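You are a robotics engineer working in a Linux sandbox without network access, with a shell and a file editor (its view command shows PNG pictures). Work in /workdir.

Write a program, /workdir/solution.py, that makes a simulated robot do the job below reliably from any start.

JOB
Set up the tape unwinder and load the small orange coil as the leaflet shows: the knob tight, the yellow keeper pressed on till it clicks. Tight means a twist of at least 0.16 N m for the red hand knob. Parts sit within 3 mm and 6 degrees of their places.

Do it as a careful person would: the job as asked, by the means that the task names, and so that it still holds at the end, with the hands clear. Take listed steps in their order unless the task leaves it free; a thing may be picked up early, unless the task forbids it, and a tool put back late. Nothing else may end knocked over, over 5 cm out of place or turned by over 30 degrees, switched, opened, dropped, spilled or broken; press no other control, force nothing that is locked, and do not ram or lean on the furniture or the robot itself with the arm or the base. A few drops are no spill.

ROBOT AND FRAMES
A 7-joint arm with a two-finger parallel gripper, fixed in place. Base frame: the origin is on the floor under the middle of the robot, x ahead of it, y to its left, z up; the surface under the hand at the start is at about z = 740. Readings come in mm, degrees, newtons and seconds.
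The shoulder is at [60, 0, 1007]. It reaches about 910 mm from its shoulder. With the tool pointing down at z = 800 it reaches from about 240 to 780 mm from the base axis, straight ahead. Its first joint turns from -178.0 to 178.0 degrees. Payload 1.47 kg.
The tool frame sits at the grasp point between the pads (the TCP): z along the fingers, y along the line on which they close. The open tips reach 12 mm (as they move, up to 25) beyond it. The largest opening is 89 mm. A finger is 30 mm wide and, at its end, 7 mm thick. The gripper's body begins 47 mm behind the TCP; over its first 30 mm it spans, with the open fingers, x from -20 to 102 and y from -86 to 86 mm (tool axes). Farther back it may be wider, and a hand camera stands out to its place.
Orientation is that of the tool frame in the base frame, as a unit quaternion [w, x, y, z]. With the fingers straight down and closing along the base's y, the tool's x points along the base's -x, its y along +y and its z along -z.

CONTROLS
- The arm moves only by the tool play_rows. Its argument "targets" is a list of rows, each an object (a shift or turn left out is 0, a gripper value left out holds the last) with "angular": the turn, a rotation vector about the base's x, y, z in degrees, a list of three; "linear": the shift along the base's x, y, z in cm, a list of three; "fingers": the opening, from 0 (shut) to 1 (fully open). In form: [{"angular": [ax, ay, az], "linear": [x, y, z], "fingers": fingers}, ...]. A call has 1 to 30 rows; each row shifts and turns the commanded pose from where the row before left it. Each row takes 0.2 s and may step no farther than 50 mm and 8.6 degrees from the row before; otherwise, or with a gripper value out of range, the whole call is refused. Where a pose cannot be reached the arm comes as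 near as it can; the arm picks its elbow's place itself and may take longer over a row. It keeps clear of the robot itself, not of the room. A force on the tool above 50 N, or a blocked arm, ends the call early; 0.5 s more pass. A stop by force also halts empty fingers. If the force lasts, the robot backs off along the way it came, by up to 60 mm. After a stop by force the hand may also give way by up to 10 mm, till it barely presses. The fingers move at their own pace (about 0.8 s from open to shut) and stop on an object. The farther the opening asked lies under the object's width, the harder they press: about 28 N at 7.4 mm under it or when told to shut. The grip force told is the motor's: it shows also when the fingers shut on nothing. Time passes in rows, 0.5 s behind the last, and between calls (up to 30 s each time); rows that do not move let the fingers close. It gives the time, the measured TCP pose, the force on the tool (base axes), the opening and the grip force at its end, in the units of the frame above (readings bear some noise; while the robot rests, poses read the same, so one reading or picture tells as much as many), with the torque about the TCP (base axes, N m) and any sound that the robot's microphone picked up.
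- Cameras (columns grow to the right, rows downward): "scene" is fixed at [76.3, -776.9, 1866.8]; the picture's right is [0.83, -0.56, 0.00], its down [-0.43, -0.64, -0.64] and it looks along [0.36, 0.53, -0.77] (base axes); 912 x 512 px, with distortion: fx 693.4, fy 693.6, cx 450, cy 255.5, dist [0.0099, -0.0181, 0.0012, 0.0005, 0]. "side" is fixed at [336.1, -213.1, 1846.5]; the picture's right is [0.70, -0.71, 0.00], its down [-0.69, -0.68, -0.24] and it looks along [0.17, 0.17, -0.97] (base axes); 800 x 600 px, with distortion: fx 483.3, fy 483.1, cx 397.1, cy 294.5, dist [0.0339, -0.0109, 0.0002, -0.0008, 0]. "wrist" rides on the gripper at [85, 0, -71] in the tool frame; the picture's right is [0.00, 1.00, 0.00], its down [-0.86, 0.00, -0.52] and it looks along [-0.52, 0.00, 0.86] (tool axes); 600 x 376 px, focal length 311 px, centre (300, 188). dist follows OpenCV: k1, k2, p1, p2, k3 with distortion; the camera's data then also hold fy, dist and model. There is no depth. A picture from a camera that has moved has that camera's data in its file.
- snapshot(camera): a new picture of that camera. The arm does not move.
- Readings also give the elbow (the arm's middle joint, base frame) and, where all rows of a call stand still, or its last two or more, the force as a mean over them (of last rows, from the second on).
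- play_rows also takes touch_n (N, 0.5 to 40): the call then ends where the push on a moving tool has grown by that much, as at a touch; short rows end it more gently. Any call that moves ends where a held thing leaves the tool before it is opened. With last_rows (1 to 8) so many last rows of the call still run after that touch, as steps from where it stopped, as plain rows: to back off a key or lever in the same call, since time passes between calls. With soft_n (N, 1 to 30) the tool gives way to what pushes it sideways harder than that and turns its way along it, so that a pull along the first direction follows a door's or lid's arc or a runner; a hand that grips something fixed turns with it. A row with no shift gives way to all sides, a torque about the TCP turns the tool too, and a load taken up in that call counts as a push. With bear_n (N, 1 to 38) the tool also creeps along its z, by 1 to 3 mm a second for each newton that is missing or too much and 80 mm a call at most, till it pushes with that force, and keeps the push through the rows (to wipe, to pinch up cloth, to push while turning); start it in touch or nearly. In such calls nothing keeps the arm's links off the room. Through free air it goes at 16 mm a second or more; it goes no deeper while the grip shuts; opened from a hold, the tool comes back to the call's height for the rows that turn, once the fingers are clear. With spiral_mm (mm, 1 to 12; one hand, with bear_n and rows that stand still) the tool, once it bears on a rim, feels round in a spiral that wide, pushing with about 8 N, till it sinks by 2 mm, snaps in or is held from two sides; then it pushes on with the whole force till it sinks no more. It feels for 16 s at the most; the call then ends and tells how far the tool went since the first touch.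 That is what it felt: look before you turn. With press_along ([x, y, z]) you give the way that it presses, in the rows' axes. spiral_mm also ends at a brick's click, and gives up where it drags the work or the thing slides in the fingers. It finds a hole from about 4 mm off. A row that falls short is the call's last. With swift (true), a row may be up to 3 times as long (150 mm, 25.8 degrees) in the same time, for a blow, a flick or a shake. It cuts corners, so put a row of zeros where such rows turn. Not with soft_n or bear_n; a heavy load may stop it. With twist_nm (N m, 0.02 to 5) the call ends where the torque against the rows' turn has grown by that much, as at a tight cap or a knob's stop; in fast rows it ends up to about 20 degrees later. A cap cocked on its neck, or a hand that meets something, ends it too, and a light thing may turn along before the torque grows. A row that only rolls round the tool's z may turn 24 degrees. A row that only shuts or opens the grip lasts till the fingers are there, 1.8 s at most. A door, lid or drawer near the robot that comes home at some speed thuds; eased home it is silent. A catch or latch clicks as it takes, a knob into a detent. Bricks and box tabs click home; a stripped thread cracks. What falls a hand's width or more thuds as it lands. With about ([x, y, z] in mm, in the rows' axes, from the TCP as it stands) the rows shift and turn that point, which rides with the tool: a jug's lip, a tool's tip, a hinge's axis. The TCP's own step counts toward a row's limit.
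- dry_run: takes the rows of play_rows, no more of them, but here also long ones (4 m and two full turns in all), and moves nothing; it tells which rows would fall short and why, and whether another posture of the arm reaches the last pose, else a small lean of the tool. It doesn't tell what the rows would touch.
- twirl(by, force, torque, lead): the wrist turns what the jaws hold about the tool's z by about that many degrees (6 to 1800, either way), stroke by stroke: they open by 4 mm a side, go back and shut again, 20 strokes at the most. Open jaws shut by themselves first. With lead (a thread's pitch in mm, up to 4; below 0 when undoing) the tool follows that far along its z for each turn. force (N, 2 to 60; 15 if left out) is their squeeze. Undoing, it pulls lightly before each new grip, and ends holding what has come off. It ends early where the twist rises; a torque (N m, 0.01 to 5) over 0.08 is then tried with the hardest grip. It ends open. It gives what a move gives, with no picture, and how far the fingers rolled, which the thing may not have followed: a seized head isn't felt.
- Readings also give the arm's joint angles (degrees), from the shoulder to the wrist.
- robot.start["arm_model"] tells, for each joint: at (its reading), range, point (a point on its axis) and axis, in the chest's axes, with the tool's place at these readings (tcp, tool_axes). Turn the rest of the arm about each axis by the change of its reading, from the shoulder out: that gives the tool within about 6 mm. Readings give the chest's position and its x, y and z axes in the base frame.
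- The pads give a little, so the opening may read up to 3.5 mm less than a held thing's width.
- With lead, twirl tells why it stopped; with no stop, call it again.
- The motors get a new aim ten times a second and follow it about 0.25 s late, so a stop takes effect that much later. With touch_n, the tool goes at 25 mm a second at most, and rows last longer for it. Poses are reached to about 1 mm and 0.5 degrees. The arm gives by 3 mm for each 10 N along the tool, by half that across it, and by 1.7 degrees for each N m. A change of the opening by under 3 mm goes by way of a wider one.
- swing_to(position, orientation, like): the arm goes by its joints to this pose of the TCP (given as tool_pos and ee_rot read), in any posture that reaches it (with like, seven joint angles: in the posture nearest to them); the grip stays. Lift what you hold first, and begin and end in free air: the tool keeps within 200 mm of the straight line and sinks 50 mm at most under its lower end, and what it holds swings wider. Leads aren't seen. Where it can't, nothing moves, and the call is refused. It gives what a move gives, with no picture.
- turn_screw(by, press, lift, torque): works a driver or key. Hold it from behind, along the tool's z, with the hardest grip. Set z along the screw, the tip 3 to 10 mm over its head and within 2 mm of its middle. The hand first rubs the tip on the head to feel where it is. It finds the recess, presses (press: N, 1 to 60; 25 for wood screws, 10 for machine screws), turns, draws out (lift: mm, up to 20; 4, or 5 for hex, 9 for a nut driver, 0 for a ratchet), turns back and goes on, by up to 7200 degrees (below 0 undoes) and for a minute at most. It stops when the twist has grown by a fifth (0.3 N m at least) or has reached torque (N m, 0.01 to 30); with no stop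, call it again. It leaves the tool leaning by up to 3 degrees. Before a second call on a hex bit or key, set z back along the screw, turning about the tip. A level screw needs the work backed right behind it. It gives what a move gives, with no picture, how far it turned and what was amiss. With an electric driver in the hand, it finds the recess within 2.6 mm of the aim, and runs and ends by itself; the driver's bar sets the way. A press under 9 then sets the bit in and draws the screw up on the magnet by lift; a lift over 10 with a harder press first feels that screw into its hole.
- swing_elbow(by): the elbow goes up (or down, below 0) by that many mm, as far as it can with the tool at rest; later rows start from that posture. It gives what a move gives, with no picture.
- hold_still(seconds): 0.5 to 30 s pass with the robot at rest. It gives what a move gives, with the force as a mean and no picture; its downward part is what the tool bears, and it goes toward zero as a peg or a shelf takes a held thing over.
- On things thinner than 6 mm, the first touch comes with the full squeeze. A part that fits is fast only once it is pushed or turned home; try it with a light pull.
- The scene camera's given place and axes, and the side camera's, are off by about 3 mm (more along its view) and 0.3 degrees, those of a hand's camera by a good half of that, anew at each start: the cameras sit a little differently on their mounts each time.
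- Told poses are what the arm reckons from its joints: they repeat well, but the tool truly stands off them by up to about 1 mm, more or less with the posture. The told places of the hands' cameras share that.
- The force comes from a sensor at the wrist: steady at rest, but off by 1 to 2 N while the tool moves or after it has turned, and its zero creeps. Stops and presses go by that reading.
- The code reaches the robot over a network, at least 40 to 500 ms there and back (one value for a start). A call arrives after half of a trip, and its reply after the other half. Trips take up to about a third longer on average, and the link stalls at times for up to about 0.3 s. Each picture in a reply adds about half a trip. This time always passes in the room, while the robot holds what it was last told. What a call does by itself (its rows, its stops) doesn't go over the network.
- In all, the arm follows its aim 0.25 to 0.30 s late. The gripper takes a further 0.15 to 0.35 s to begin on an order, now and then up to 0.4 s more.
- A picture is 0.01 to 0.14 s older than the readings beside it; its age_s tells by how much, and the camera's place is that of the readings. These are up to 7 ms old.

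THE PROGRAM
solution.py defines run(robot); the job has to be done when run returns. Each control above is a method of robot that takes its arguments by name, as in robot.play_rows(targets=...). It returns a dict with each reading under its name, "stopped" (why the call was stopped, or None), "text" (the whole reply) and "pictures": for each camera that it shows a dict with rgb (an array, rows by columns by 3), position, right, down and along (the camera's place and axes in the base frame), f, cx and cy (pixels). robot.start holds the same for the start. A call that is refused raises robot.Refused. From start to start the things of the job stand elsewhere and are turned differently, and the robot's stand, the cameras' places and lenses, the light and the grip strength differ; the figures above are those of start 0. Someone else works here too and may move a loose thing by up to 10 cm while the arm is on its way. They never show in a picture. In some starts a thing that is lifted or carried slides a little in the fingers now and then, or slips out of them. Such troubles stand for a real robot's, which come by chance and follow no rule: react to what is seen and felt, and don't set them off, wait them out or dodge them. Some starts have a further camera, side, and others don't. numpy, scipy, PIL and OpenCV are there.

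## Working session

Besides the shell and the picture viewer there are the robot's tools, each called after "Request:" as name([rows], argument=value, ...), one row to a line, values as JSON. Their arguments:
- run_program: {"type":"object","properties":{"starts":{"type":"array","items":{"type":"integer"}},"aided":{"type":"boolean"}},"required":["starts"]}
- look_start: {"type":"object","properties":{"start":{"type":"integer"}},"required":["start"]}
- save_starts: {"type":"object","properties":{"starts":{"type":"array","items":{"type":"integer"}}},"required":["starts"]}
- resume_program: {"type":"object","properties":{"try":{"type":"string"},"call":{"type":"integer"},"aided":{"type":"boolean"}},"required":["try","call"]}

Start 0 reads:
clock: 0.0
tool_pos: [468.9, 7.6, 1052.1]
ee_rot: [0.001, 0.001, 1.0, 0.0]
wrist_force: [0.0, 0.0, 0.0]
torque: [0.0, 0.0, 0.0]
width: 88.8
grip_force: 0.1
joint angles: [83.7, -40.3, -60.8, 114.9, -34.5, 88.0, -148.5]
elbow: [87.0, -174.1, 1247.0]
chest position: [-0.1, -0.2, 1007.0]
chest axes: [[1.0, 0.0004, 0.0], [-0.0004, 1.0, 0.0], [0.0, 0.0, 1.0]]
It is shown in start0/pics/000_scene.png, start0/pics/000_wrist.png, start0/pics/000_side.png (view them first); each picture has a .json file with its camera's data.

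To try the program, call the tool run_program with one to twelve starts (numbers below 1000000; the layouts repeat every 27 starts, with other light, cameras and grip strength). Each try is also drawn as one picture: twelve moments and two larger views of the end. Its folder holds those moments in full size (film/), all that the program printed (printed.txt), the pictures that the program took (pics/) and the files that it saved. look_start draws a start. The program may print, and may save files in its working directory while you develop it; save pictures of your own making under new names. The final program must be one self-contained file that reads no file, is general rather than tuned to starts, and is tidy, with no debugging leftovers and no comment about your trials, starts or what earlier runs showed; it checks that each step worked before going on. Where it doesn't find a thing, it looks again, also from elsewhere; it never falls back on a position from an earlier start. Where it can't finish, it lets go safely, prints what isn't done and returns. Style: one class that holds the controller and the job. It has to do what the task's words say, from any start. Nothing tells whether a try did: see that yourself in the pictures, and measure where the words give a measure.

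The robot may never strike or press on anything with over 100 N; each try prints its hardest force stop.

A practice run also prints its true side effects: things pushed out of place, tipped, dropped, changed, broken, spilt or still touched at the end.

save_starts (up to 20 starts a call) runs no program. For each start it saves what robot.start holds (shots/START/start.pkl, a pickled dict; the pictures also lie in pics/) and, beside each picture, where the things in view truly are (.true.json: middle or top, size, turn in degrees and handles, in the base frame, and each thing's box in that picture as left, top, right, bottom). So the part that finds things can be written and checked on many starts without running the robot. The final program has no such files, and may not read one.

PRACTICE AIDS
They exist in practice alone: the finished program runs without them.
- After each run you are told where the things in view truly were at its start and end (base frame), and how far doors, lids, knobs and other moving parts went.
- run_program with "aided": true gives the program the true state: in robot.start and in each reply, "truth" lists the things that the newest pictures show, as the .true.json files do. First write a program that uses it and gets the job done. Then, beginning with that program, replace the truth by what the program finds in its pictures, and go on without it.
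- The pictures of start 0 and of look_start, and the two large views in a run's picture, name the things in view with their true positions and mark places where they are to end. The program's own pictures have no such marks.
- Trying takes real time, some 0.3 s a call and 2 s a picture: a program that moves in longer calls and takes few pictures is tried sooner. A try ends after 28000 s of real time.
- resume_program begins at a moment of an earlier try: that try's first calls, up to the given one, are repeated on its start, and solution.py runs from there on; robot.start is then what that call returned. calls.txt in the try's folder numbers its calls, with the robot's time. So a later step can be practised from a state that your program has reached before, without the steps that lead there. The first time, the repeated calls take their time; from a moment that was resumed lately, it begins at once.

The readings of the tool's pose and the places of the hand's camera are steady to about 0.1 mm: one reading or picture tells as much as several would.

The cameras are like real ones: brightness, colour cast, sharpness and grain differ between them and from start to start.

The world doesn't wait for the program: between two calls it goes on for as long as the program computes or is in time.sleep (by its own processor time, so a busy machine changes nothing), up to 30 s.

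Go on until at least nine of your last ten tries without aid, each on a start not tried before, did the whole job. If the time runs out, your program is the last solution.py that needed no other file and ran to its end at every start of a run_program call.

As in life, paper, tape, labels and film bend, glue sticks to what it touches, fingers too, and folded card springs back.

```bash
cd /workdir; ls -laR . | head -50; cat start0/pics/*.json; nproc; free -g; python3 -V
```

```text
.:
total 16
drwxr-xr-x  4 agent agent 4096 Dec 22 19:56 .
drwxr-xr-x 22 root  root  4096 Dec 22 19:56 ..
drwxr-xr-x  2 agent agent 4096 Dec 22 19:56 pics
drwxr-xr-x  3 agent agent 4096 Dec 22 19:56 start0

./pics:
total 8
drwxr-xr-x 2 agent agent 4096 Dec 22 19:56 .
drwxr-xr-x 4 agent agent 4096 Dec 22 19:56 ..

./start0:
total 12
drwxr-xr-x 3 agent agent 4096 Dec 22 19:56 .
drwxr-xr-x 4 agent agent 4096 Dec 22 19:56 ..
drwxr-xr-x 2 agent agent 4096 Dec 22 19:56 pics

./start0/pics:
total 1420
drwxr-xr-x 2 agent agent   4096 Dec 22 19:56 .
drwxr-xr-x 3 agent agent   4096 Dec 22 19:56 ..
-rw-r--r-- 1 agent agent    273 Jan  1  1970 000_scene.json
-rw-r--r-- 1 agent agent 565395 Jan  1  1970 000_scene.png
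-rw-r--r-- 1 agent agent    273 Jan  1  1970 000_side.json
-rw-r--r-- 1 agent agent 559416 Jan  1  1970 000_side.png
-rw-r--r-- 1 agent agent    189 Jan  1  1970 000_wrist.json
-rw-r--r-- 1 agent agent 302905 Jan  1  1970 000_wrist.png
{"position": [76.3, -776.9, 1866.8], "right": [0.8268, -0.5625, 0.0], "down": [-0.4338, -0.6377, -0.6365], "along": [0.358, 0.5263, -0.7713], "f": 693.4, "cx": 450.0, "cy": 255.5, "fy": 693.6, "dist": [0.0099, -0.0181, 0.0012, 0.0005, 0], "model": "radial", "age_s": 0.059}{"position": [336.1, -213.1, 1846.5], "right": [0.7007, -0.7134, 0.0], "down": [-0.692, -0.6797, -0.2429], "along": [0.1733, 0.1702, -0.97], "f": 483.3, "cx": 397.1, "cy": 294.5, "fy": 483.1, "dist": [0.0339, -0.0109, 0.0002, -0.0008, 0], "model": "radial", "age_s": 0.076}{"position": [384.3, 7.0, 1121.9], "right": [0.0018, 1.0, 0.0009], "down": [0.855, -0.002, 0.5186], "along": [0.5186, -0.0003, -0.855], "f": 311.2, "cx": 300.0, "cy": 188.0, "age_s": 0.041}2
               total        used        free      shared  buff/cache   available
Mem:               3           0           3           0           0           3
Swap:              0           0           0
Python 3.13.15
```

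View /workdir/start0/pics/000_scene.png

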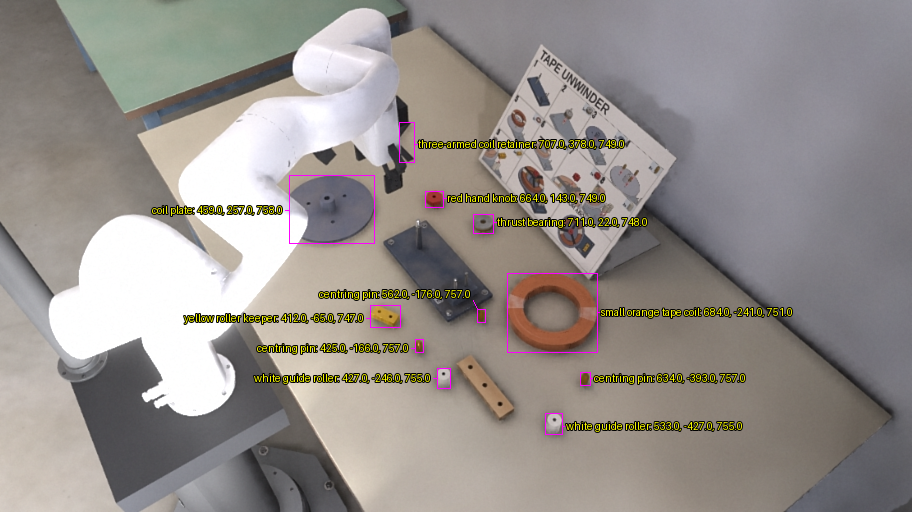

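View /workdir/start0/pics/000_wrist.png

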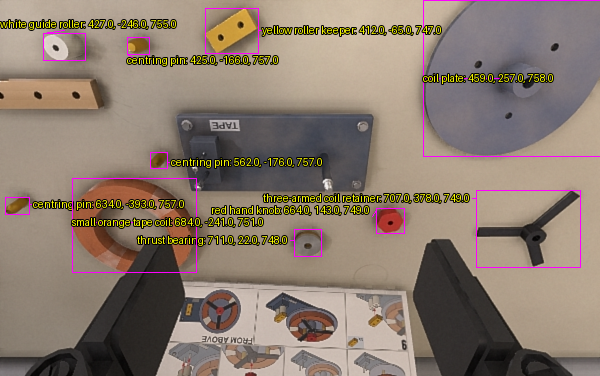

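View /workdir/start0/pics/000_side.png

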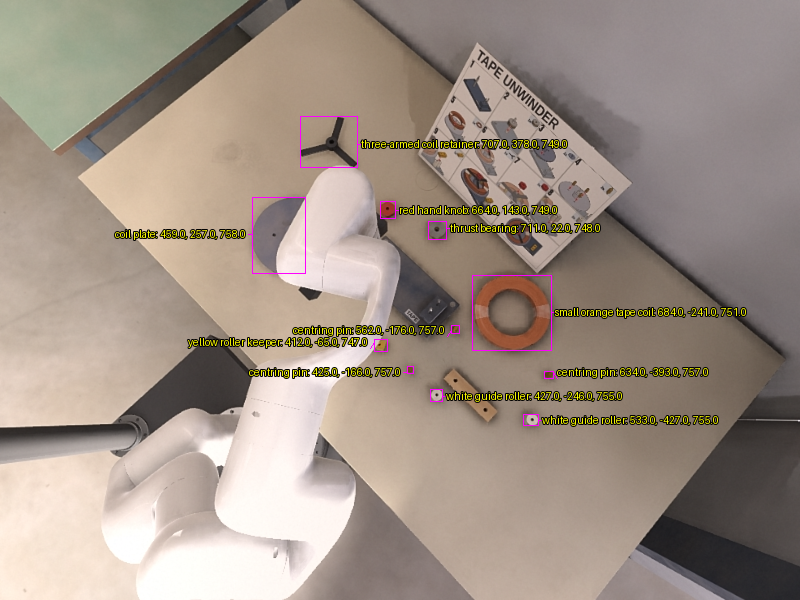

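Request:
save_starts(starts=[0,1,2,3,4,5,6,7,8,9,10,11,12,13,14,15,16,17,18,19])

```text
shots/0: start.pkl, pics/000_scene.true.json, pics/000_wrist.true.json, pics/000_side.true.json
shots/1: start.pkl, pics/000_scene.true.json, pics/000_wrist.true.json, pics/000_side.true.json
shots/2: start.pkl, pics/000_scene.true.json, pics/000_wrist.true.json, pics/000_side.true.json
shots/3: start.pkl, pics/000_scene.true.json, pics/000_wrist.true.json, pics/000_side.true.json
shots/4: start.pkl, pics/000_scene.true.json, pics/000_wrist.true.json, pics/000_side.true.json
shots/5: start.pkl, pics/000_scene.true.json, pics/000_wrist.true.json, pics/000_side.true.json
shots/6: start.pkl, pics/000_scene.true.json, pics/000_wrist.true.json, pics/000_side.true.json
shots/7: start.pkl, pics/000_scene.true.json, pics/000_wrist.true.json, pics/000_side.true.json
shots/8: start.pkl, pics/000_scene.true.json, pics/000_wrist.true.json, pics/000_side.true.json
shots/9: start.pkl, pics/000_scene.true.json, pics/000_wrist.true.json, pics/000_side.true.json
shots/10: start.pkl, pics/000_scene.true.json, pics/000_wrist.true.json, pics/000_side.true.json
shots/11: start.pkl, pics/000_scene.true.json, pics/000_wrist.true.json, pics/000_side.true.json
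shots/12: start.pkl, pics/000_scene.true.json, pics/000_wrist.true.json, pics/000_side.true.json
shots/13: start.pkl, pics/000_scene.true.json, pics/000_wrist.true.json, pics/000_side.true.json
shots/14: start.pkl, pics/000_scene.true.json, pics/000_wrist.true.json, pics/000_side.true.json
shots/15: start.pkl, pics/000_scene.true.json, pics/000_wrist.true.json, pics/000_side.true.json
shots/16: start.pkl, pics/000_scene.true.json, pics/000_wrist.true.json, pics/000_side.true.json
shots/17: start.pkl, pics/000_scene.true.json, pics/000_wrist.true.json, pics/000_side.true.json
shots/18: start.pkl, pics/000_scene.true.json, pics/000_wrist.true.json, pics/000_side.true.json
shots/19: start.pkl, pics/000_scene.true.json, pics/000_wrist.true.json, pics/000_side.true.json
```

Request:
look_start(start=1)

```text
clock: 0.0
tool_pos: [270.2, -270.2, 1021.2]
ee_rot: [-0.001, -0.002, 1.0, -0.001]
wrist_force: [0.0, 0.0, 0.0]
torque: [0.0, 0.0, 0.0]
width: 88.8
grip_force: 0.0
joint angles: [-51.7, -26.5, -0.3, 133.3, -0.3, 73.3, 127.9]
elbow: [7.9, 66.0, 1293.0]
chest position: [-0.0, -0.2, 1006.9]
chest axes: [[1.0, 0.0, 0.0], [0.0, 1.0, 0.0], [0.0, 0.0, 1.0]]
pictures: runs/002_start1/pics/000_scene.png, runs/002_start1/pics/000_wrist.png, runs/002_start1/pics/000_side.png
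```

```bash
cd /workdir; ls shots/0 shots/0/pics; cat shots/0/pics/000_scene.true.json; echo; python3 -c "
import pickle
d=pickle.load(open('shots/0/start.pkl','rb'))
for k,v in d.items():
    if k=='pictures':
        for c,p in v.items(): print(c,{a:(b if a!='rgb' else b.shape) for a,b in p.items()})
    else: print(k,':',v)
"
```

```text
shots/0:
pics
start.pkl

shots/0/pics:
000_scene.json
000_scene.png
000_scene.true.json
000_side.json
000_side.png
000_side.true.json
000_wrist.json
000_wrist.png
000_wrist.true.json
{"time_s": 0.0, "things": [{"name": "thrust bearing", "centre": [711.0, 22.0, 748.0], "size": [42.0, 42.0, 16.0], "yaw": 94.0, "tilt": 0, "foot_top_z": [740.0, 756.0], "box": [473, 214, 493, 233]}, {"name": "coil plate", "centre": [459.0, 257.0, 758.0], "size": [199.0, 200.0, 36.0], "yaw": 163.0, "tilt": 0, "foot_top_z": [740.0, 776.0], "box": [289, 175, 374, 243]}, {"name": "centring pin", "centre": [562.0, -176.0, 757.0], "size": [14.0, 14.0, 34.0], "yaw": -145.0, "tilt": 0, "foot_top_z": [740.0, 773.0], "box": [477, 309, 485, 322]}, {"name": "centring pin", "centre": [425.0, -166.0, 757.0], "size": [14.0, 14.0, 34.0], "yaw": 95.0, "tilt": 0, "foot_top_z": [740.0, 773.0], "box": [415, 339, 423, 352]}, {"name": "centring pin", "centre": [634.0, -393.0, 757.0], "size": [14.0, 14.0, 34.0], "yaw": -138.0, "tilt": 0, "foot_top_z": [740.0, 773.0], "box": [580, 372, 590, 385]}, {"name": "small orange tape coil", "centre": [684.0, -241.0, 751.0], "size": [174.0, 174.0, 22.0], "yaw": -85.0, "tilt": 0, "foot_top_z": [740.0, 762.0], "box": [507, 273, 597, 352]}, {"name": "three-armed coil retainer", "centre": [707.0, 378.0, 749.0], "size": [151.0, 131.0, 18.0], "yaw": -59.0, "tilt": 0, "foot_top_z": [740.0, 758.0], "box": [399, 122, 414, 162]}, {"name": "white guide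 roller", "centre": [427.0, -246.0, 755.0], "size": [24.0, 24.0, 30.0], "yaw": -2.0, "tilt": 0, "foot_top_z": [740.0, 770.0], "box": [437, 368, 450, 388]}, {"name": "white guide roller", "centre": [533.0, -427.0, 755.0], "size": [24.0, 24.0, 30.0], "yaw": 131.0, "tilt": 0, "foot_top_z": [740.0, 770.0], "box": [545, 413, 562, 434]}, {"name": "red hand knob", "centre": [664.0, 143.0, 749.0], "size": [37.0, 37.0, 18.0], "yaw": 165.0, "tilt": 0, "foot_top_z": [740.0, 758.0], "box": [425, 191, 443, 207]}, {"name": "yellow roller keeper", "centre": [412.0, -65.0, 747.0], "size": [22.0, 52.0, 14.0], "yaw": -152.0, "tilt": 0, "foot_top_z": [740.0, 754.0], "box": [370, 305, 400, 327]}]}
stopped : None
text : clock: 0.0
tool_pos: [468.9, 7.6, 1052.1]
ee_rot: [0.001, 0.001, 1.0, 0.0]
wrist_force: [0.0, 0.0, 0.0]
torque: [0.0, 0.0, 0.0]
width: 88.8
grip_force: 0.1
joint angles: [83.7, -40.3, -60.8, 114.9, -34.5, 88.0, -148.5]
elbow: [87.0, -174.1, 1247.0]
chest position: [-0.1, -0.2, 1007.0]
chest axes: [[1.0, 0.0004, 0.0], [-0.0004, 1.0, 0.0], [0.0, 0.0, 1.0]]
clock : 0.0
tool_pos : [468.9, 7.6, 1052.1]
ee_rot : [0.001, 0.001, 1.0, 0.0]
wrist_force : [0.0, 0.0, 0.0]
torque : [0.0, 0.0, 0.0]
width : 88.8
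grip_force : 0.1
joint angles : [83.7, -40.3, -60.8, 114.9, -34.5, 88.0, -148.5]
elbow : [87.0, -174.1, 1247.0]
chest position : [-0.1, -0.2, 1007.0]
chest axes : [[1.0, 0.0004, 0.0], [-0.0004, 1.0, 0.0], [0.0, 0.0, 1.0]]
scene {'position': array([  76.3, -776.9, 1866.8]), 'right': array([ 0.8268, -0.5625,  0.    ]), 'down': array([-0.4338, -0.6377, -0.6365]), 'along': array([ 0.358 ,  0.5263, -0.7713]), 'f': 693.4, 'cx': 450.0, 'cy': 255.5, 'fy': 693.6, 'dist': array([ 0.0099, -0.0181,  0.0012,  0.0005,  0.    ]), 'model': 'radial', 'age_s': 0.059, 'rgb': (512, 912, 3)}
wrist {'position': array([ 384.3,    7. , 1121.9]), 'right': array([1.8e-03, 1.0e+00, 9.0e-04]), 'down': array([ 0.855 , -0.002 ,  0.5186]), 'along': array([ 5.186e-01, -3.000e-04, -8.550e-01]), 'f': 311.2, 'cx': 300.0, 'cy': 188.0, 'age_s': 0.041, 'rgb': (376, 600, 3)}
side {'position': array([ 336.1, -213.1, 1846.5]), 'right': array([ 0.7007, -0.7134,  0.    ]), 'down': array([-0.692 , -0.6797, -0.2429]), 'along': array([ 0.1733,  0.1702, -0.97  ]), 'f': 483.3, 'cx': 397.1, 'cy': 294.5, 'fy': 483.1, 'dist': array([ 0.0339, -0.0109,  0.0002, -0.0008,  0.    ]), 'model': 'radial', 'age_s': 0.076, 'rgb': (600, 800, 3)}
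arm_model : {'at': [83.75, -40.32, -60.79, 114.93, -34.45, 87.95, -148.48], 'range': [[-175.0, 175.0], [-116.0, 118.0], [-175.0, 175.0], [-3.0, 181.0], [-175.0, 175.0], [-95.0, 178.0], [-175.0, 175.0]], 'point': [[60.0, 0.0, 0.0], [60.0, 0.0, 0.0], [39.4, -188.5, 223.4], [87.0, -174.0, 240.0], [404.0, -32.1, 291.9], [404.0, -32.1, 291.9], [469.0, 7.5, 194.9]], 'axis': [[0.0, 0.0, 1.0], [-0.9941, 0.1089, 0.0], [-0.0705, -0.6432, 0.7624], [-0.4126, 0.7147, 0.5648], [0.8533, 0.5203, -0.035], [-0.5206, 0.8538, -0.0007], [0.001, -0.0002, -1.0]], 'slides': [False, False, False, False, False, False, False], 'tcp': [469.1, 7.4, 45.1], 'tool_axes': [[-1.0, 0.0025, -0.001], [0.0025, 1.0, -0.0002], [0.001, -0.0002, -1.0]]}
```

View /workdir/runs/002_start1/pics/000_scene.png

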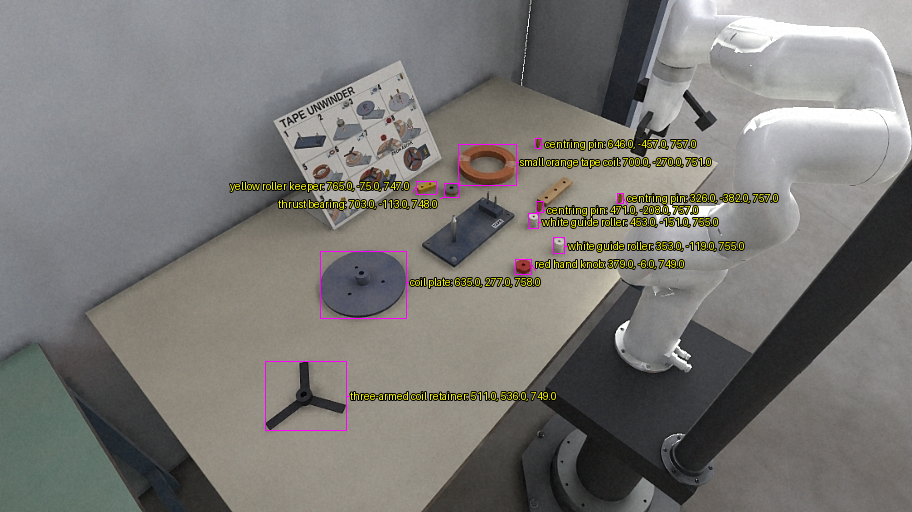

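Request:
save_starts(starts=[20,21,22,23,24,25,26,27,28,29,30,31,32,33,34,35,36,37,38,39])

```text
shots/20: start.pkl, pics/000_scene.true.json, pics/000_wrist.true.json, pics/000_side.true.json
shots/21: start.pkl, pics/000_scene.true.json, pics/000_wrist.true.json, pics/000_side.true.json
shots/22: start.pkl, pics/000_scene.true.json, pics/000_wrist.true.json, pics/000_side.true.json
shots/23: start.pkl, pics/000_scene.true.json, pics/000_wrist.true.json, pics/000_side.true.json
shots/24: start.pkl, pics/000_scene.true.json, pics/000_wrist.true.json, pics/000_side.true.json
shots/25: start.pkl, pics/000_scene.true.json, pics/000_wrist.true.json, pics/000_side.true.json
shots/26: start.pkl, pics/000_scene.true.json, pics/000_wrist.true.json, pics/000_side.true.json
shots/27: start.pkl, pics/000_scene.true.json, pics/000_wrist.true.json, pics/000_side.true.json
shots/28: start.pkl, pics/000_scene.true.json, pics/000_wrist.true.json, pics/000_side.true.json
shots/29: start.pkl, pics/000_scene.true.json, pics/000_wrist.true.json, pics/000_side.true.json
shots/30: start.pkl, pics/000_scene.true.json, pics/000_wrist.true.json, pics/000_side.true.json
shots/31: start.pkl, pics/000_scene.true.json, pics/000_wrist.true.json, pics/000_side.true.json
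shots/32: start.pkl, pics/000_scene.true.json, pics/000_wrist.true.json, pics/000_side.true.json
shots/33: start.pkl, pics/000_scene.true.json, pics/000_wrist.true.json, pics/000_side.true.json
shots/34: start.pkl, pics/000_scene.true.json, pics/000_wrist.true.json, pics/000_side.true.json
shots/35: start.pkl, pics/000_scene.true.json, pics/000_wrist.true.json, pics/000_side.true.json
shots/36: start.pkl, pics/000_scene.true.json, pics/000_wrist.true.json, pics/000_side.true.json
shots/37: start.pkl, pics/000_scene.true.json, pics/000_wrist.true.json, pics/000_side.true.json
shots/38: start.pkl, pics/000_scene.true.json, pics/000_wrist.true.json, pics/000_side.true.json
shots/39: start.pkl, pics/000_scene.true.json, pics/000_wrist.true.json, pics/000_side.true.json
```

```bash
cd /workdir; mkdir -p dev; cat > dev/survey.py <<'E'
import pickle, json, numpy as np, glob
from PIL import Image
for s in range(40):
    d=pickle.load(open(f'shots/{s}/start.pkl','rb'))
    th={}
    for f in glob.glob(f'shots/{s}/pics/*.true.json'):
        for t in json.load(open(f))['things']:
            th[(t['name'],tuple(t['centre']))]=t
    print(s,list(d['pictures']),d['tool_pos'],d['ee_rot'],d['joint angles'],d['chest position'])
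    print('   ',' '.join(f"{k[0].split()[-1]}({k[1][0]:.0f},{k[1][1]:.0f},{t['foot_top_z'][0]:.0f})" + (f"T{t['tilt']}" if t['tilt'] else '') for k,t in sorted(th.items())))
    if s in (0,1,2,3,4,5,6): print('   ',{k[0]:t['size'] for k,t in sorted(th.items())})
for cam in ('scene','side'):
  for g in range(0,27,9):
    W,H=(608,341) if cam=='scene' else (600,450)
    im=Image.new('RGB',(W*3,H*3))
    for i in range(9):
        d=pickle.load(open(f'shots/{g+i}/start.pkl','rb'))
        if cam in d['pictures']:
            im.paste(Image.fromarray(d['pictures'][cam]['rgb']).resize((W,H),Image.LANCZOS),((i%3)*W,(i//3)*H))
    im.save(f'dev/sheet_{cam}_{g}.png')
E
python3 dev/survey.py
```

```text
0 ['scene', 'wrist', 'side'] [468.9, 7.6, 1052.1] [0.001, 0.001, 1.0, 0.0] [83.7, -40.3, -60.8, 114.9, -34.5, 88.0, -148.5] [-0.1, -0.2, 1007.0]
    pin(425,-166,740) pin(562,-176,740) pin(634,-393,740) plate(459,257,740) knob(664,143,740) coil(684,-241,740) retainer(707,378,740) bearing(711,22,740) roller(427,-246,740) roller(533,-427,740) keeper(412,-65,740)
    {'centring pin': [14.0, 14.0, 34.0], 'coil plate': [199.0, 200.0, 36.0], 'red hand knob': [37.0, 37.0, 18.0], 'small orange tape coil': [174.0, 174.0, 22.0], 'three-armed coil retainer': [151.0, 131.0, 18.0], 'thrust bearing': [42.0, 42.0, 16.0], 'white guide roller': [24.0, 24.0, 30.0], 'yellow roller keeper': [22.0, 52.0, 14.0]}
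1 ['scene', 'wrist', 'side'] [270.2, -270.2, 1021.2] [-0.001, -0.002, 1.0, -0.001] [-51.7, -26.5, -0.3, 133.3, -0.3, 73.3, 127.9] [-0.0, -0.2, 1006.9]
    pin(326,-382,740) pin(471,-208,740) pin(646,-457,740) plate(635,277,740) knob(379,-6,740) coil(700,-270,740) retainer(511,536,740) bearing(703,-113,740) roller(353,-119,740) roller(453,-151,740) keeper(765,-75,740)
    {'centring pin': [14.0, 14.0, 34.0], 'coil plate': [199.0, 200.0, 36.0], 'red hand knob': [37.0, 37.0, 18.0], 'small orange tape coil': [174.0, 174.0, 22.0], 'three-armed coil retainer': [151.0, 131.0, 18.0], 'thrust bearing': [42.0, 42.0, 16.0], 'white guide roller': [24.0, 24.0, 30.0], 'yellow roller keeper': [22.0, 52.0, 14.0]}
2 ['scene', 'wrist', 'side'] [358.4, 164.3, 1060.2] [0.0, 0.0, 1.0, 0.001] [60.4, -30.3, -24.2, 127.0, -12.1, 81.2, -139.1] [-0.1, 0.2, 1007.2]
    pin(448,-410,740) pin(625,-242,740) pin(645,-295,739)T90 plate(674,-19,740) knob(446,-189,740) coil(677,-572,740) retainer(662,305,740) bearing(771,-317,740) roller(439,-321,740) roller(557,-396,740) keeper(689,-191,740)
    {'centring pin': [14.0, 14.0, 34.0], 'coil plate': [199.0, 200.0, 36.0], 'red hand knob': [37.0, 37.0, 18.0], 'small orange tape coil': [174.0, 174.0, 22.0], 'three-armed coil retainer': [151.0, 131.0, 18.0], 'thrust bearing': [42.0, 42.0, 16.0], 'white guide roller': [24.0, 24.0, 30.0], 'yellow roller keeper': [22.0, 52.0, 14.0]}
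3 ['scene', 'wrist', 'side'] [497.0, 8.9, 1033.7] [0.0, 0.0, 1.0, 0.001] [88.2, -35.6, -68.6, 112.7, -32.9, 83.2, -151.6] [-0.2, -0.0, 1006.8]
    pin(423,-264,740) pin(523,-354,740) pin(571,-620,740) plate(409,19,740) leaflet(868,-93,740) knob(698,74,740) coil(727,-481,740) retainer(571,335,740) bearing(680,-330,740) roller(448,-153,740) roller(587,-367,740) keeper(414,-458,740)
    {'centring pin': [14.0, 14.0, 34.0], 'coil plate': [199.0, 200.0, 36.0], 'leaflet': [420.0, 193.0, 265.0], 'red hand knob': [37.0, 37.0, 18.0], 'small orange tape coil': [174.0, 174.0, 22.0], 'three-armed coil retainer': [151.0, 131.0, 18.0], 'thrust bearing': [42.0, 42.0, 16.0], 'white guide roller': [24.0, 24.0, 30.0], 'yellow roller keeper': [22.0, 52.0, 14.0]}
4 ['scene', 'wrist', 'side'] [474.7, 243.6, 1126.7] [0.0, 0.0, 1.0, 0.0] [22.4, 2.0, 8.3, 88.4, -0.3, 89.7, -149.3] [0.1, -0.0, 1006.9]
    pin(348,-3,740) pin(397,-403,740) pin(424,59,740) plate(472,256,740) knob(684,281,740) coil(645,-312,740) retainer(827,384,740) bearing(532,-457,740) roller(465,45,740) roller(683,-466,740) keeper(322,-178,740)
    {'centring pin': [14.0, 14.0, 34.0], 'coil plate': [199.0, 200.0, 36.0], 'red hand knob': [37.0, 37.0, 18.0], 'small orange tape coil': [174.0, 174.0, 22.0], 'three-armed coil retainer': [151.0, 131.0, 18.0], 'thrust bearing': [42.0, 42.0, 16.0], 'white guide roller': [24.0, 24.0, 30.0], 'yellow roller keeper': [22.0, 52.0, 14.0]}
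5 ['scene', 'wrist', 'side'] [349.9, -206.5, 1119.0] [0.0, 0.0, 1.0, 0.0] [-36.3, -22.6, 0.6, 114.2, 0.2, 88.5, 144.3] [0.1, 0.1, 1006.9]
    pin(558,-442,740) pin(574,-399,740) pin(737,-284,740) plate(665,118,740) knob(372,99,740) coil(766,-453,740) retainer(666,340,740) bearing(388,-509,740) roller(464,-248,740) roller(589,-544,740) keeper(358,-110,740)
    {'centring pin': [14.0, 14.0, 34.0], 'coil plate': [199.0, 200.0, 36.0], 'red hand knob': [37.0, 37.0, 18.0], 'small orange tape coil': [174.0, 174.0, 22.0], 'three-armed coil retainer': [151.0, 131.0, 18.0], 'thrust bearing': [42.0, 42.0, 16.0], 'white guide roller': [24.0, 24.0, 30.0], 'yellow roller keeper': [22.0, 52.0, 14.0]}
6 ['scene', 'wrist', 'side'] [534.1, 4.8, 1043.1] [0.0, 0.0, 1.0, 0.0] [-106.4, -53.6, 71.2, 101.5, 50.3, 97.8, 143.0] [-0.0, -0.0, 1007.0]
    pin(423,-239,740) pin(498,-286,740) pin(690,-175,740) plate(708,149,740) knob(398,-188,740) coil(687,-345,740) retainer(813,366,740) bearing(408,-480,740) roller(412,-293,740) roller(640,-128,740) keeper(712,-569,740)
    {'centring pin': [14.0, 14.0, 34.0], 'coil plate': [199.0, 200.0, 36.0], 'red hand knob': [37.0, 37.0, 18.0], 'small orange tape coil': [174.0, 174.0, 22.0], 'three-armed coil retainer': [151.0, 131.0, 18.0], 'thrust bearing': [42.0, 42.0, 16.0], 'white guide roller': [24.0, 24.0, 30.0], 'yellow roller keeper': [22.0, 52.0, 14.0]}
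7 ['scene', 'wrist', 'side'] [467.6, -181.5, 1039.0] [0.0, -0.001, 1.0, 0.0] [-41.4, -6.7, 16.4, 112.2, 2.0, 74.3, 154.3] [-0.2, 0.1, 1007.1]
    pin(299,-409,740) pin(424,-656,740) pin(488,-420,740) plate(476,37,740) knob(711,-144,740) coil(672,-543,740) retainer(626,314,740) bearing(378,-278,740) roller(374,-372,740) roller(721,-284,740) keeper(718,-205,740)
8 ['scene', 'wrist', 'side'] [444.8, 127.4, 1027.6] [0.001, 0.0, 1.0, 0.001] [76.7, -23.6, -49.6, 121.1, -18.3, 75.4, -145.7] [0.0, 0.0, 1007.0]
    pin(349,-177,740) pin(450,-234,740) pin(545,-386,740) plate(526,5,740) knob(725,-208,740) coil(705,-422,740) retainer(724,215,740) bearing(535,-612,740) roller(447,-385,740) roller(601,-593,740) keeper(677,-146,740)
9 ['scene', 'wrist', 'side'] [370.0, 277.5, 1124.6] [0.0, -0.001, 1.0, 0.0] [40.9, -11.1, 0.8, 102.9, 0.2, 88.2, -138.4] [0.2, -0.0, 1007.1]
    pin(396,62,740) pin(527,-137,740) pin(734,4,740) plate(385,275,740) knob(668,209,740) coil(683,-213,740) retainer(470,591,740) bearing(704,75,740) roller(460,12,740) roller(643,-63,740) keeper(377,-231,740)
10 ['scene', 'wrist', 'side'] [458.2, -58.4, 1071.2] [0.001, -0.001, 1.0, 0.0] [77.1, -44.3, -58.8, 112.6, -36.8, 93.3, -155.2] [-0.0, 0.1, 1007.0]
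    pin(436,-236,740) pin(455,-399,740) pin(779,-230,740) plate(405,53,740) knob(317,-287,740) coil(652,-613,740) retainer(691,252,740) bearing(680,-236,740) roller(340,-611,740) roller(414,-171,740) keeper(361,-433,740)
11 ['scene', 'wrist', 'side'] [360.9, -289.8, 1114.6] [0.0, -0.001, 1.0, 0.0] [-31.7, -11.3, -10.7, 104.5, -2.1, 86.6, 137.9] [-0.0, 0.1, 1007.1]
    pin(538,-618,740) pin(557,-435,740) pin(612,-677,740) plate(468,158,740) knob(724,-106,740) coil(712,-463,740) retainer(742,130,740) bearing(369,-283,740) roller(408,-441,740) roller(459,-301,740) keeper(297,-392,740)
12 ['scene', 'wrist', 'side'] [331.6, 148.7, 1122.4] [0.001, -0.001, 1.0, 0.001] [53.1, -33.3, -16.4, 120.0, -8.9, 92.0, -141.1] [0.1, -0.1, 1007.2]
    pin(345,-28,740) pin(680,-57,740) pin(700,-200,740) plate(575,271,740) knob(633,-173,740) coil(738,-336,740) retainer(808,374,740) bearing(401,88,740) roller(554,-458,740) roller(568,-196,740) keeper(433,-435,740)
13 ['scene', 'wrist', 'side'] [398.0, -96.8, 1056.2] [0.0, 0.0, 1.0, -0.001] [-96.5, -54.3, 51.0, 122.9, 39.4, 96.4, 124.5] [-0.3, 0.0, 1006.8]
    pin(463,-85,740) pin(681,-32,740) pin(727,-82,740) plate(474,211,740) knob(681,138,740) coil(672,-310,740) retainer(756,381,740) bearing(363,-340,740) roller(616,-482,740) roller(633,-114,740) keeper(422,-153,740)
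14 ['scene', 'wrist', 'side'] [307.8, -320.9, 1089.5] [0.0, 0.0, 1.0, 0.0] [-51.1, -14.0, -1.0, 111.5, -0.3, 82.5, 127.9] [-0.1, 0.2, 1006.9]
    pin(445,-566,740) pin(449,-137,740) pin(456,-444,740) plate(493,219,740) knob(470,58,740) coil(749,-487,740) retainer(819,338,740) bearing(692,-70,740) roller(511,-523,740) roller(744,-222,740) keeper(677,-162,740)
15 ['scene', 'wrist', 'side'] [385.7, 68.0, 1109.1] [0.0, -0.001, 1.0, -0.001] [78.2, -43.6, -41.5, 117.7, -27.5, 97.0, -138.2] [0.0, -0.1, 1006.8]
    pin(435,-178,740) pin(704,-184,740) pin(716,-277,740) plate(607,54,740) knob(353,-133,740) coil(687,-543,740) retainer(670,274,740) bearing(322,-259,740) roller(479,-230,740) roller(715,-386,740) keeper(432,-316,740)
16 ['scene', 'wrist', 'side'] [446.6, -120.3, 1020.8] [0.0, -0.001, 1.0, 0.0] [-43.4, -15.4, 23.3, 122.7, 6.4, 71.7, 157.0] [0.2, -0.0, 1006.9]
    pin(356,-292,740) pin(600,-375,739)T90 pin(645,-296,739)T90 plate(664,23,740) knob(719,-265,740) coil(719,-544,740) retainer(801,275,740) bearing(678,-326,740) roller(468,-391,740) roller(709,-187,740) keeper(353,-151,740)
17 ['scene', 'wrist', 'side'] [472.5, 248.8, 1090.3] [0.0, -0.001, 1.0, 0.0] [27.4, 0.8, 3.7, 95.7, -0.1, 83.5, -148.9] [-0.1, -0.1, 1007.1]
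    pin(369,-352,740) pin(472,-65,740) pin(624,-167,740) plate(517,306,740) knob(435,131,740) coil(724,-374,740) retainer(837,328,740) bearing(746,-190,740) roller(434,-382,740) roller(685,-105,740) keeper(536,-224,740)
18 ['scene', 'wrist', 'side'] [405.8, 32.7, 1082.0] [0.0, -0.001, 1.0, 0.0] [79.4, -47.7, -47.3, 119.9, -33.1, 95.7, -140.4] [-0.1, -0.0, 1006.9]
    pin(338,-393,740) pin(420,55,740) pin(469,-190,740) plate(626,120,740) knob(687,-140,740) coil(674,-367,740) retainer(833,392,740) bearing(677,-48,740) roller(435,-457,740) roller(681,-514,740) keeper(381,-127,740)
19 ['scene', 'wrist', 'side'] [441.5, -139.2, 1040.8] [0.0, 0.0, 1.0, 0.0] [-45.1, -15.5, 22.0, 119.6, 6.0, 74.9, 154.6] [0.1, -0.1, 1006.9]
    pin(369,-123,740) pin(387,-187,740) pin(608,-407,740) plate(678,180,740) knob(427,159,740) coil(790,-356,740) retainer(665,458,740) bearing(737,-63,740) roller(454,54,740) roller(751,-146,740) keeper(423,-135,740)
20 ['scene', 'wrist', 'side'] [378.8, 99.5, 1069.0] [0.0, -0.001, 1.0, 0.0] [68.6, -37.9, -36.6, 125.7, -21.5, 86.6, -140.4] [0.1, -0.2, 1007.1]
    pin(343,-395,740) pin(370,-118,740) pin(443,-284,740) plate(685,71,740) knob(420,-153,740) coil(726,-463,740) retainer(571,334,740) bearing(453,-31,740) roller(504,-522,740) roller(561,-412,740) keeper(761,-115,740)
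21 ['scene', 'wrist', 'side'] [244.7, -425.2, 1069.2] [0.001, 0.0, 1.0, -0.001] [-66.4, -3.2, -0.1, 103.7, 0.1, 79.3, 113.4] [0.0, -0.0, 1007.0]
    pin(408,-597,740) pin(583,-389,740) pin(714,-420,740) plate(676,36,740) knob(407,-178,740) coil(696,-580,740) retainer(698,307,740) bearing(377,-250,740) roller(345,-450,740) roller(727,-228,740) keeper(693,-179,740)
22 ['scene', 'wrist', 'side'] [434.0, -159.5, 1063.9] [0.0, -0.001, 1.0, -0.001] [-42.5, -14.8, 16.9, 115.7, 4.3, 78.5, 153.0] [-0.0, -0.1, 1007.2]
    pin(475,-247,740) pin(524,-224,737)T90 pin(694,-132,739)T90 plate(524,159,740) knob(394,-58,740) coil(779,-486,740) retainer(760,266,740) bearing(651,-286,740) roller(365,-429,740) roller(511,-277,740) keeper(752,-165,740)
23 ['scene', 'wrist', 'side'] [530.9, -56.5, 1024.0] [0.001, 0.0, 1.0, 0.0] [-111.1, -49.9, 74.4, 104.8, 47.5, 91.9, 137.6] [-0.1, 0.1, 1007.0]
    pin(387,-328,740) pin(425,-351,740) pin(559,-480,740) plate(475,41,740) leaflet(837,-106,740) knob(655,-80,740) coil(534,-689,740) retainer(623,261,740) bearing(681,-385,740) roller(658,-163,740) roller(699,-215,740) keeper(445,-250,740)
24 ['scene', 'wrist', 'side'] [454.6, 87.0, 1046.5] [0.0, 0.0, 1.0, 0.0] [53.8, -18.5, -35.7, 118.8, -11.0, 76.6, -157.9] [-0.0, 0.0, 1007.1]
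    pin(439,-254,740) pin(641,-505,740) pin(646,-40,740) plate(559,132,740) knob(345,-24,740) coil(635,-384,740) retainer(517,413,740) bearing(381,-417,740) roller(652,-99,740) roller(708,-241,740) keeper(507,-540,740)
25 ['scene', 'wrist', 'side'] [391.5, -13.4, 1064.6] [0.0, 0.0, 1.0, 0.0] [81.5, -61.1, -47.8, 123.8, -41.7, 102.7, -137.6] [0.0, 0.1, 1007.1]
    pin(448,-146,740) pin(602,-410,740) pin(670,23,740) plate(579,230,740) knob(372,169,740) coil(695,-290,740) retainer(567,503,740) bearing(412,-69,740) roller(573,-237,740) roller(700,-46,740) keeper(332,-268,740)
26 ['scene', 'wrist', 'side'] [304.6, -298.1, 1037.4] [0.0, 0.0, 1.0, 0.0] [-49.9, -18.1, -0.6, 123.7, -0.2, 74.4, 129.6] [0.1, 0.1, 1007.1]
    pin(332,-103,740) pin(452,-64,740) pin(754,-148,740) plate(564,316,740) knob(419,44,740) coil(624,-258,740) retainer(631,548,740) bearing(737,21,740) roller(650,-454,740) roller(681,-63,740) keeper(488,-193,740)
27 ['scene', 'wrist', 'side'] [420.2, 7.5, 1072.6] [0.0, 0.001, 1.0, 0.001] [79.3, -48.6, -50.8, 119.3, -35.6, 95.1, -143.3] [0.1, -0.1, 1007.0]
    pin(425,-166,740) pin(562,-176,740) pin(634,-393,740) plate(459,257,740) knob(664,143,740) coil(684,-241,740) retainer(707,378,740) bearing(711,22,740) roller(427,-246,740) roller(533,-427,740) keeper(412,-65,740)
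28 ['scene', 'wrist', 'side'] [373.7, -59.3, 1129.1] [0.001, -0.001, 1.0, 0.0] [-81.0, -47.1, 40.2, 115.3, 29.0, 102.4, 135.6] [-0.0, 0.2, 1006.9]
    pin(326,-382,740) pin(471,-208,740) pin(646,-456,740) plate(635,277,740) knob(379,-6,740) coil(700,-270,740) retainer(511,537,740) bearing(703,-112,740) roller(353,-118,740) roller(453,-151,740) keeper(765,-74,740)
29 ['scene', 'wrist', 'side'] [426.4, -291.4, 1091.2] [0.0, 0.0, 1.0, 0.0] [-33.6, -1.8, -4.8, 98.6, -0.2, 83.3, 141.7] [0.1, -0.1, 1006.7]
    pin(448,-410,740) pin(625,-242,740) pin(645,-295,739)T90 plate(674,-19,740) knob(446,-190,740) coil(676,-572,740) retainer(662,305,740) bearing(770,-317,740) roller(439,-321,740) roller(557,-396,740) keeper(689,-192,740)
30 ['scene', 'wrist', 'side'] [456.1, -227.4, 1065.2] [0.0, -0.001, 1.0, 0.0] [-32.2, -4.5, 2.2, 105.8, 0.2, 78.7, 149.9] [-0.2, -0.0, 1007.2]
    pin(423,-264,740) pin(523,-354,740) pin(571,-620,740) plate(409,19,740) knob(698,74,740) coil(727,-481,740) retainer(571,335,740) bearing(680,-330,740) roller(448,-153,740) roller(587,-367,740) keeper(414,-458,740)
31 ['scene', 'wrist', 'side'] [390.5, 30.8, 1123.2] [0.0, 0.001, 1.0, 0.001] [86.8, -52.7, -44.3, 113.7, -35.3, 106.0, -134.9] [0.1, 0.1, 1006.8]
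    pin(348,-3,740) pin(397,-404,740) pin(424,59,740) plate(472,256,740) knob(684,280,740) coil(645,-312,740) retainer(827,383,740) bearing(532,-458,740) roller(465,45,740) roller(683,-466,740) keeper(322,-178,740)
32 ['scene', 'wrist', 'side'] [381.4, 89.7, 1105.8] [0.0, 0.0, 1.0, 0.001] [80.8, -43.1, -41.4, 118.2, -27.0, 96.1, -135.0] [-0.1, 0.1, 1006.8]
    pin(558,-442,740) pin(574,-399,740) pin(737,-284,740) plate(665,118,740) knob(372,99,740) coil(766,-453,740) retainer(666,340,740) bearing(388,-509,740) roller(464,-248,740) roller(589,-544,740) keeper(358,-110,740)
33 ['scene', 'wrist', 'side'] [388.6, -251.3, 1091.7] [0.0, 0.0, 1.0, 0.0] [-38.5, -12.4, 1.0, 109.6, 0.2, 82.8, 142.4] [0.1, -0.0, 1006.9]
    pin(423,-239,740) pin(498,-286,740) pin(690,-175,740) plate(708,149,740) knob(398,-188,740) coil(687,-345,740) retainer(813,366,740) bearing(408,-480,740) roller(412,-293,740) roller(640,-128,740) keeper(712,-569,740)
34 ['scene', 'wrist', 'side'] [319.1, -298.8, 1038.6] [0.0, 0.001, 1.0, 0.0] [-48.7, -16.1, -0.3, 121.8, -0.1, 74.4, 131.1] [0.1, 0.2, 1007.1]
    pin(298,-409,740) pin(424,-656,740) pin(488,-420,740) plate(476,37,740) knob(711,-145,740) coil(672,-543,740) retainer(626,314,740) bearing(378,-278,740) roller(374,-372,740) roller(721,-284,740) keeper(718,-205,740)
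35 ['scene', 'wrist', 'side'] [389.1, -41.7, 1063.9] [0.0, 0.0, 1.0, 0.0] [64.6, -51.1, -45.9, 125.3, -34.1, 94.5, -151.4] [0.1, -0.0, 1006.9]
    pin(349,-177,740) pin(450,-234,740) pin(545,-386,740) plate(526,5,740) knob(725,-208,740) coil(705,-422,740) retainer(724,215,740) bearing(535,-612,740) roller(447,-385,740) roller(601,-593,740) keeper(677,-146,740)
36 ['scene', 'wrist', 'side'] [393.5, -58.9, 1082.9] [0.0, 0.0, 1.0, 0.0] [-96.0, -59.7, 47.7, 119.6, 41.3, 104.9, 125.7] [0.1, 0.0, 1007.0]
    pin(396,62,740) pin(527,-137,740) pin(734,4,740) plate(385,275,740) knob(668,209,740) coil(683,-213,740) retainer(470,591,740) bearing(704,75,740) roller(460,12,740) roller(643,-63,740) keeper(377,-231,740)
37 ['scene', 'wrist', 'side'] [406.7, -219.9, 1026.6] [-0.001, -0.001, 1.0, 0.0] [-41.2, -13.1, 8.0, 120.8, 1.8, 72.3, 145.9] [-0.1, 0.0, 1007.0]
    pin(436,-236,740) pin(455,-399,740) pin(779,-230,740) plate(405,53,740) knob(317,-287,740) coil(652,-613,740) retainer(691,252,740) bearing(680,-236,740) roller(340,-611,740) roller(414,-171,740) keeper(361,-433,740)
38 ['scene', 'wrist', 'side'] [217.5, -457.4, 1093.3] [-0.001, 0.0, 1.0, 0.0] [-67.9, 1.3, -3.1, 94.7, 0.0, 84.0, 109.0] [-0.1, 0.0, 1007.0]
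    pin(538,-618,740) pin(557,-435,740) pin(612,-677,740) plate(468,158,740) knob(724,-106,740) coil(712,-463,740) retainer(742,130,740) bearing(369,-283,740) roller(408,-441,740) roller(459,-301,740) keeper(297,-392,740)
39 ['scene', 'wrist', 'side'] [456.7, -230.7, 1045.8] [0.0, 0.0, 1.0, 0.0] [-32.0, -4.0, 1.7, 108.5, 0.1, 75.5, 149.7] [-0.1, 0.0, 1006.9]
    pin(345,-28,740) pin(680,-57,740) pin(700,-200,740) plate(575,271,740) knob(633,-173,740) coil(738,-336,740) retainer(808,374,740) bearing(401,88,740) roller(554,-458,740) roller(568,-196,740) keeper(433,-435,740)
```

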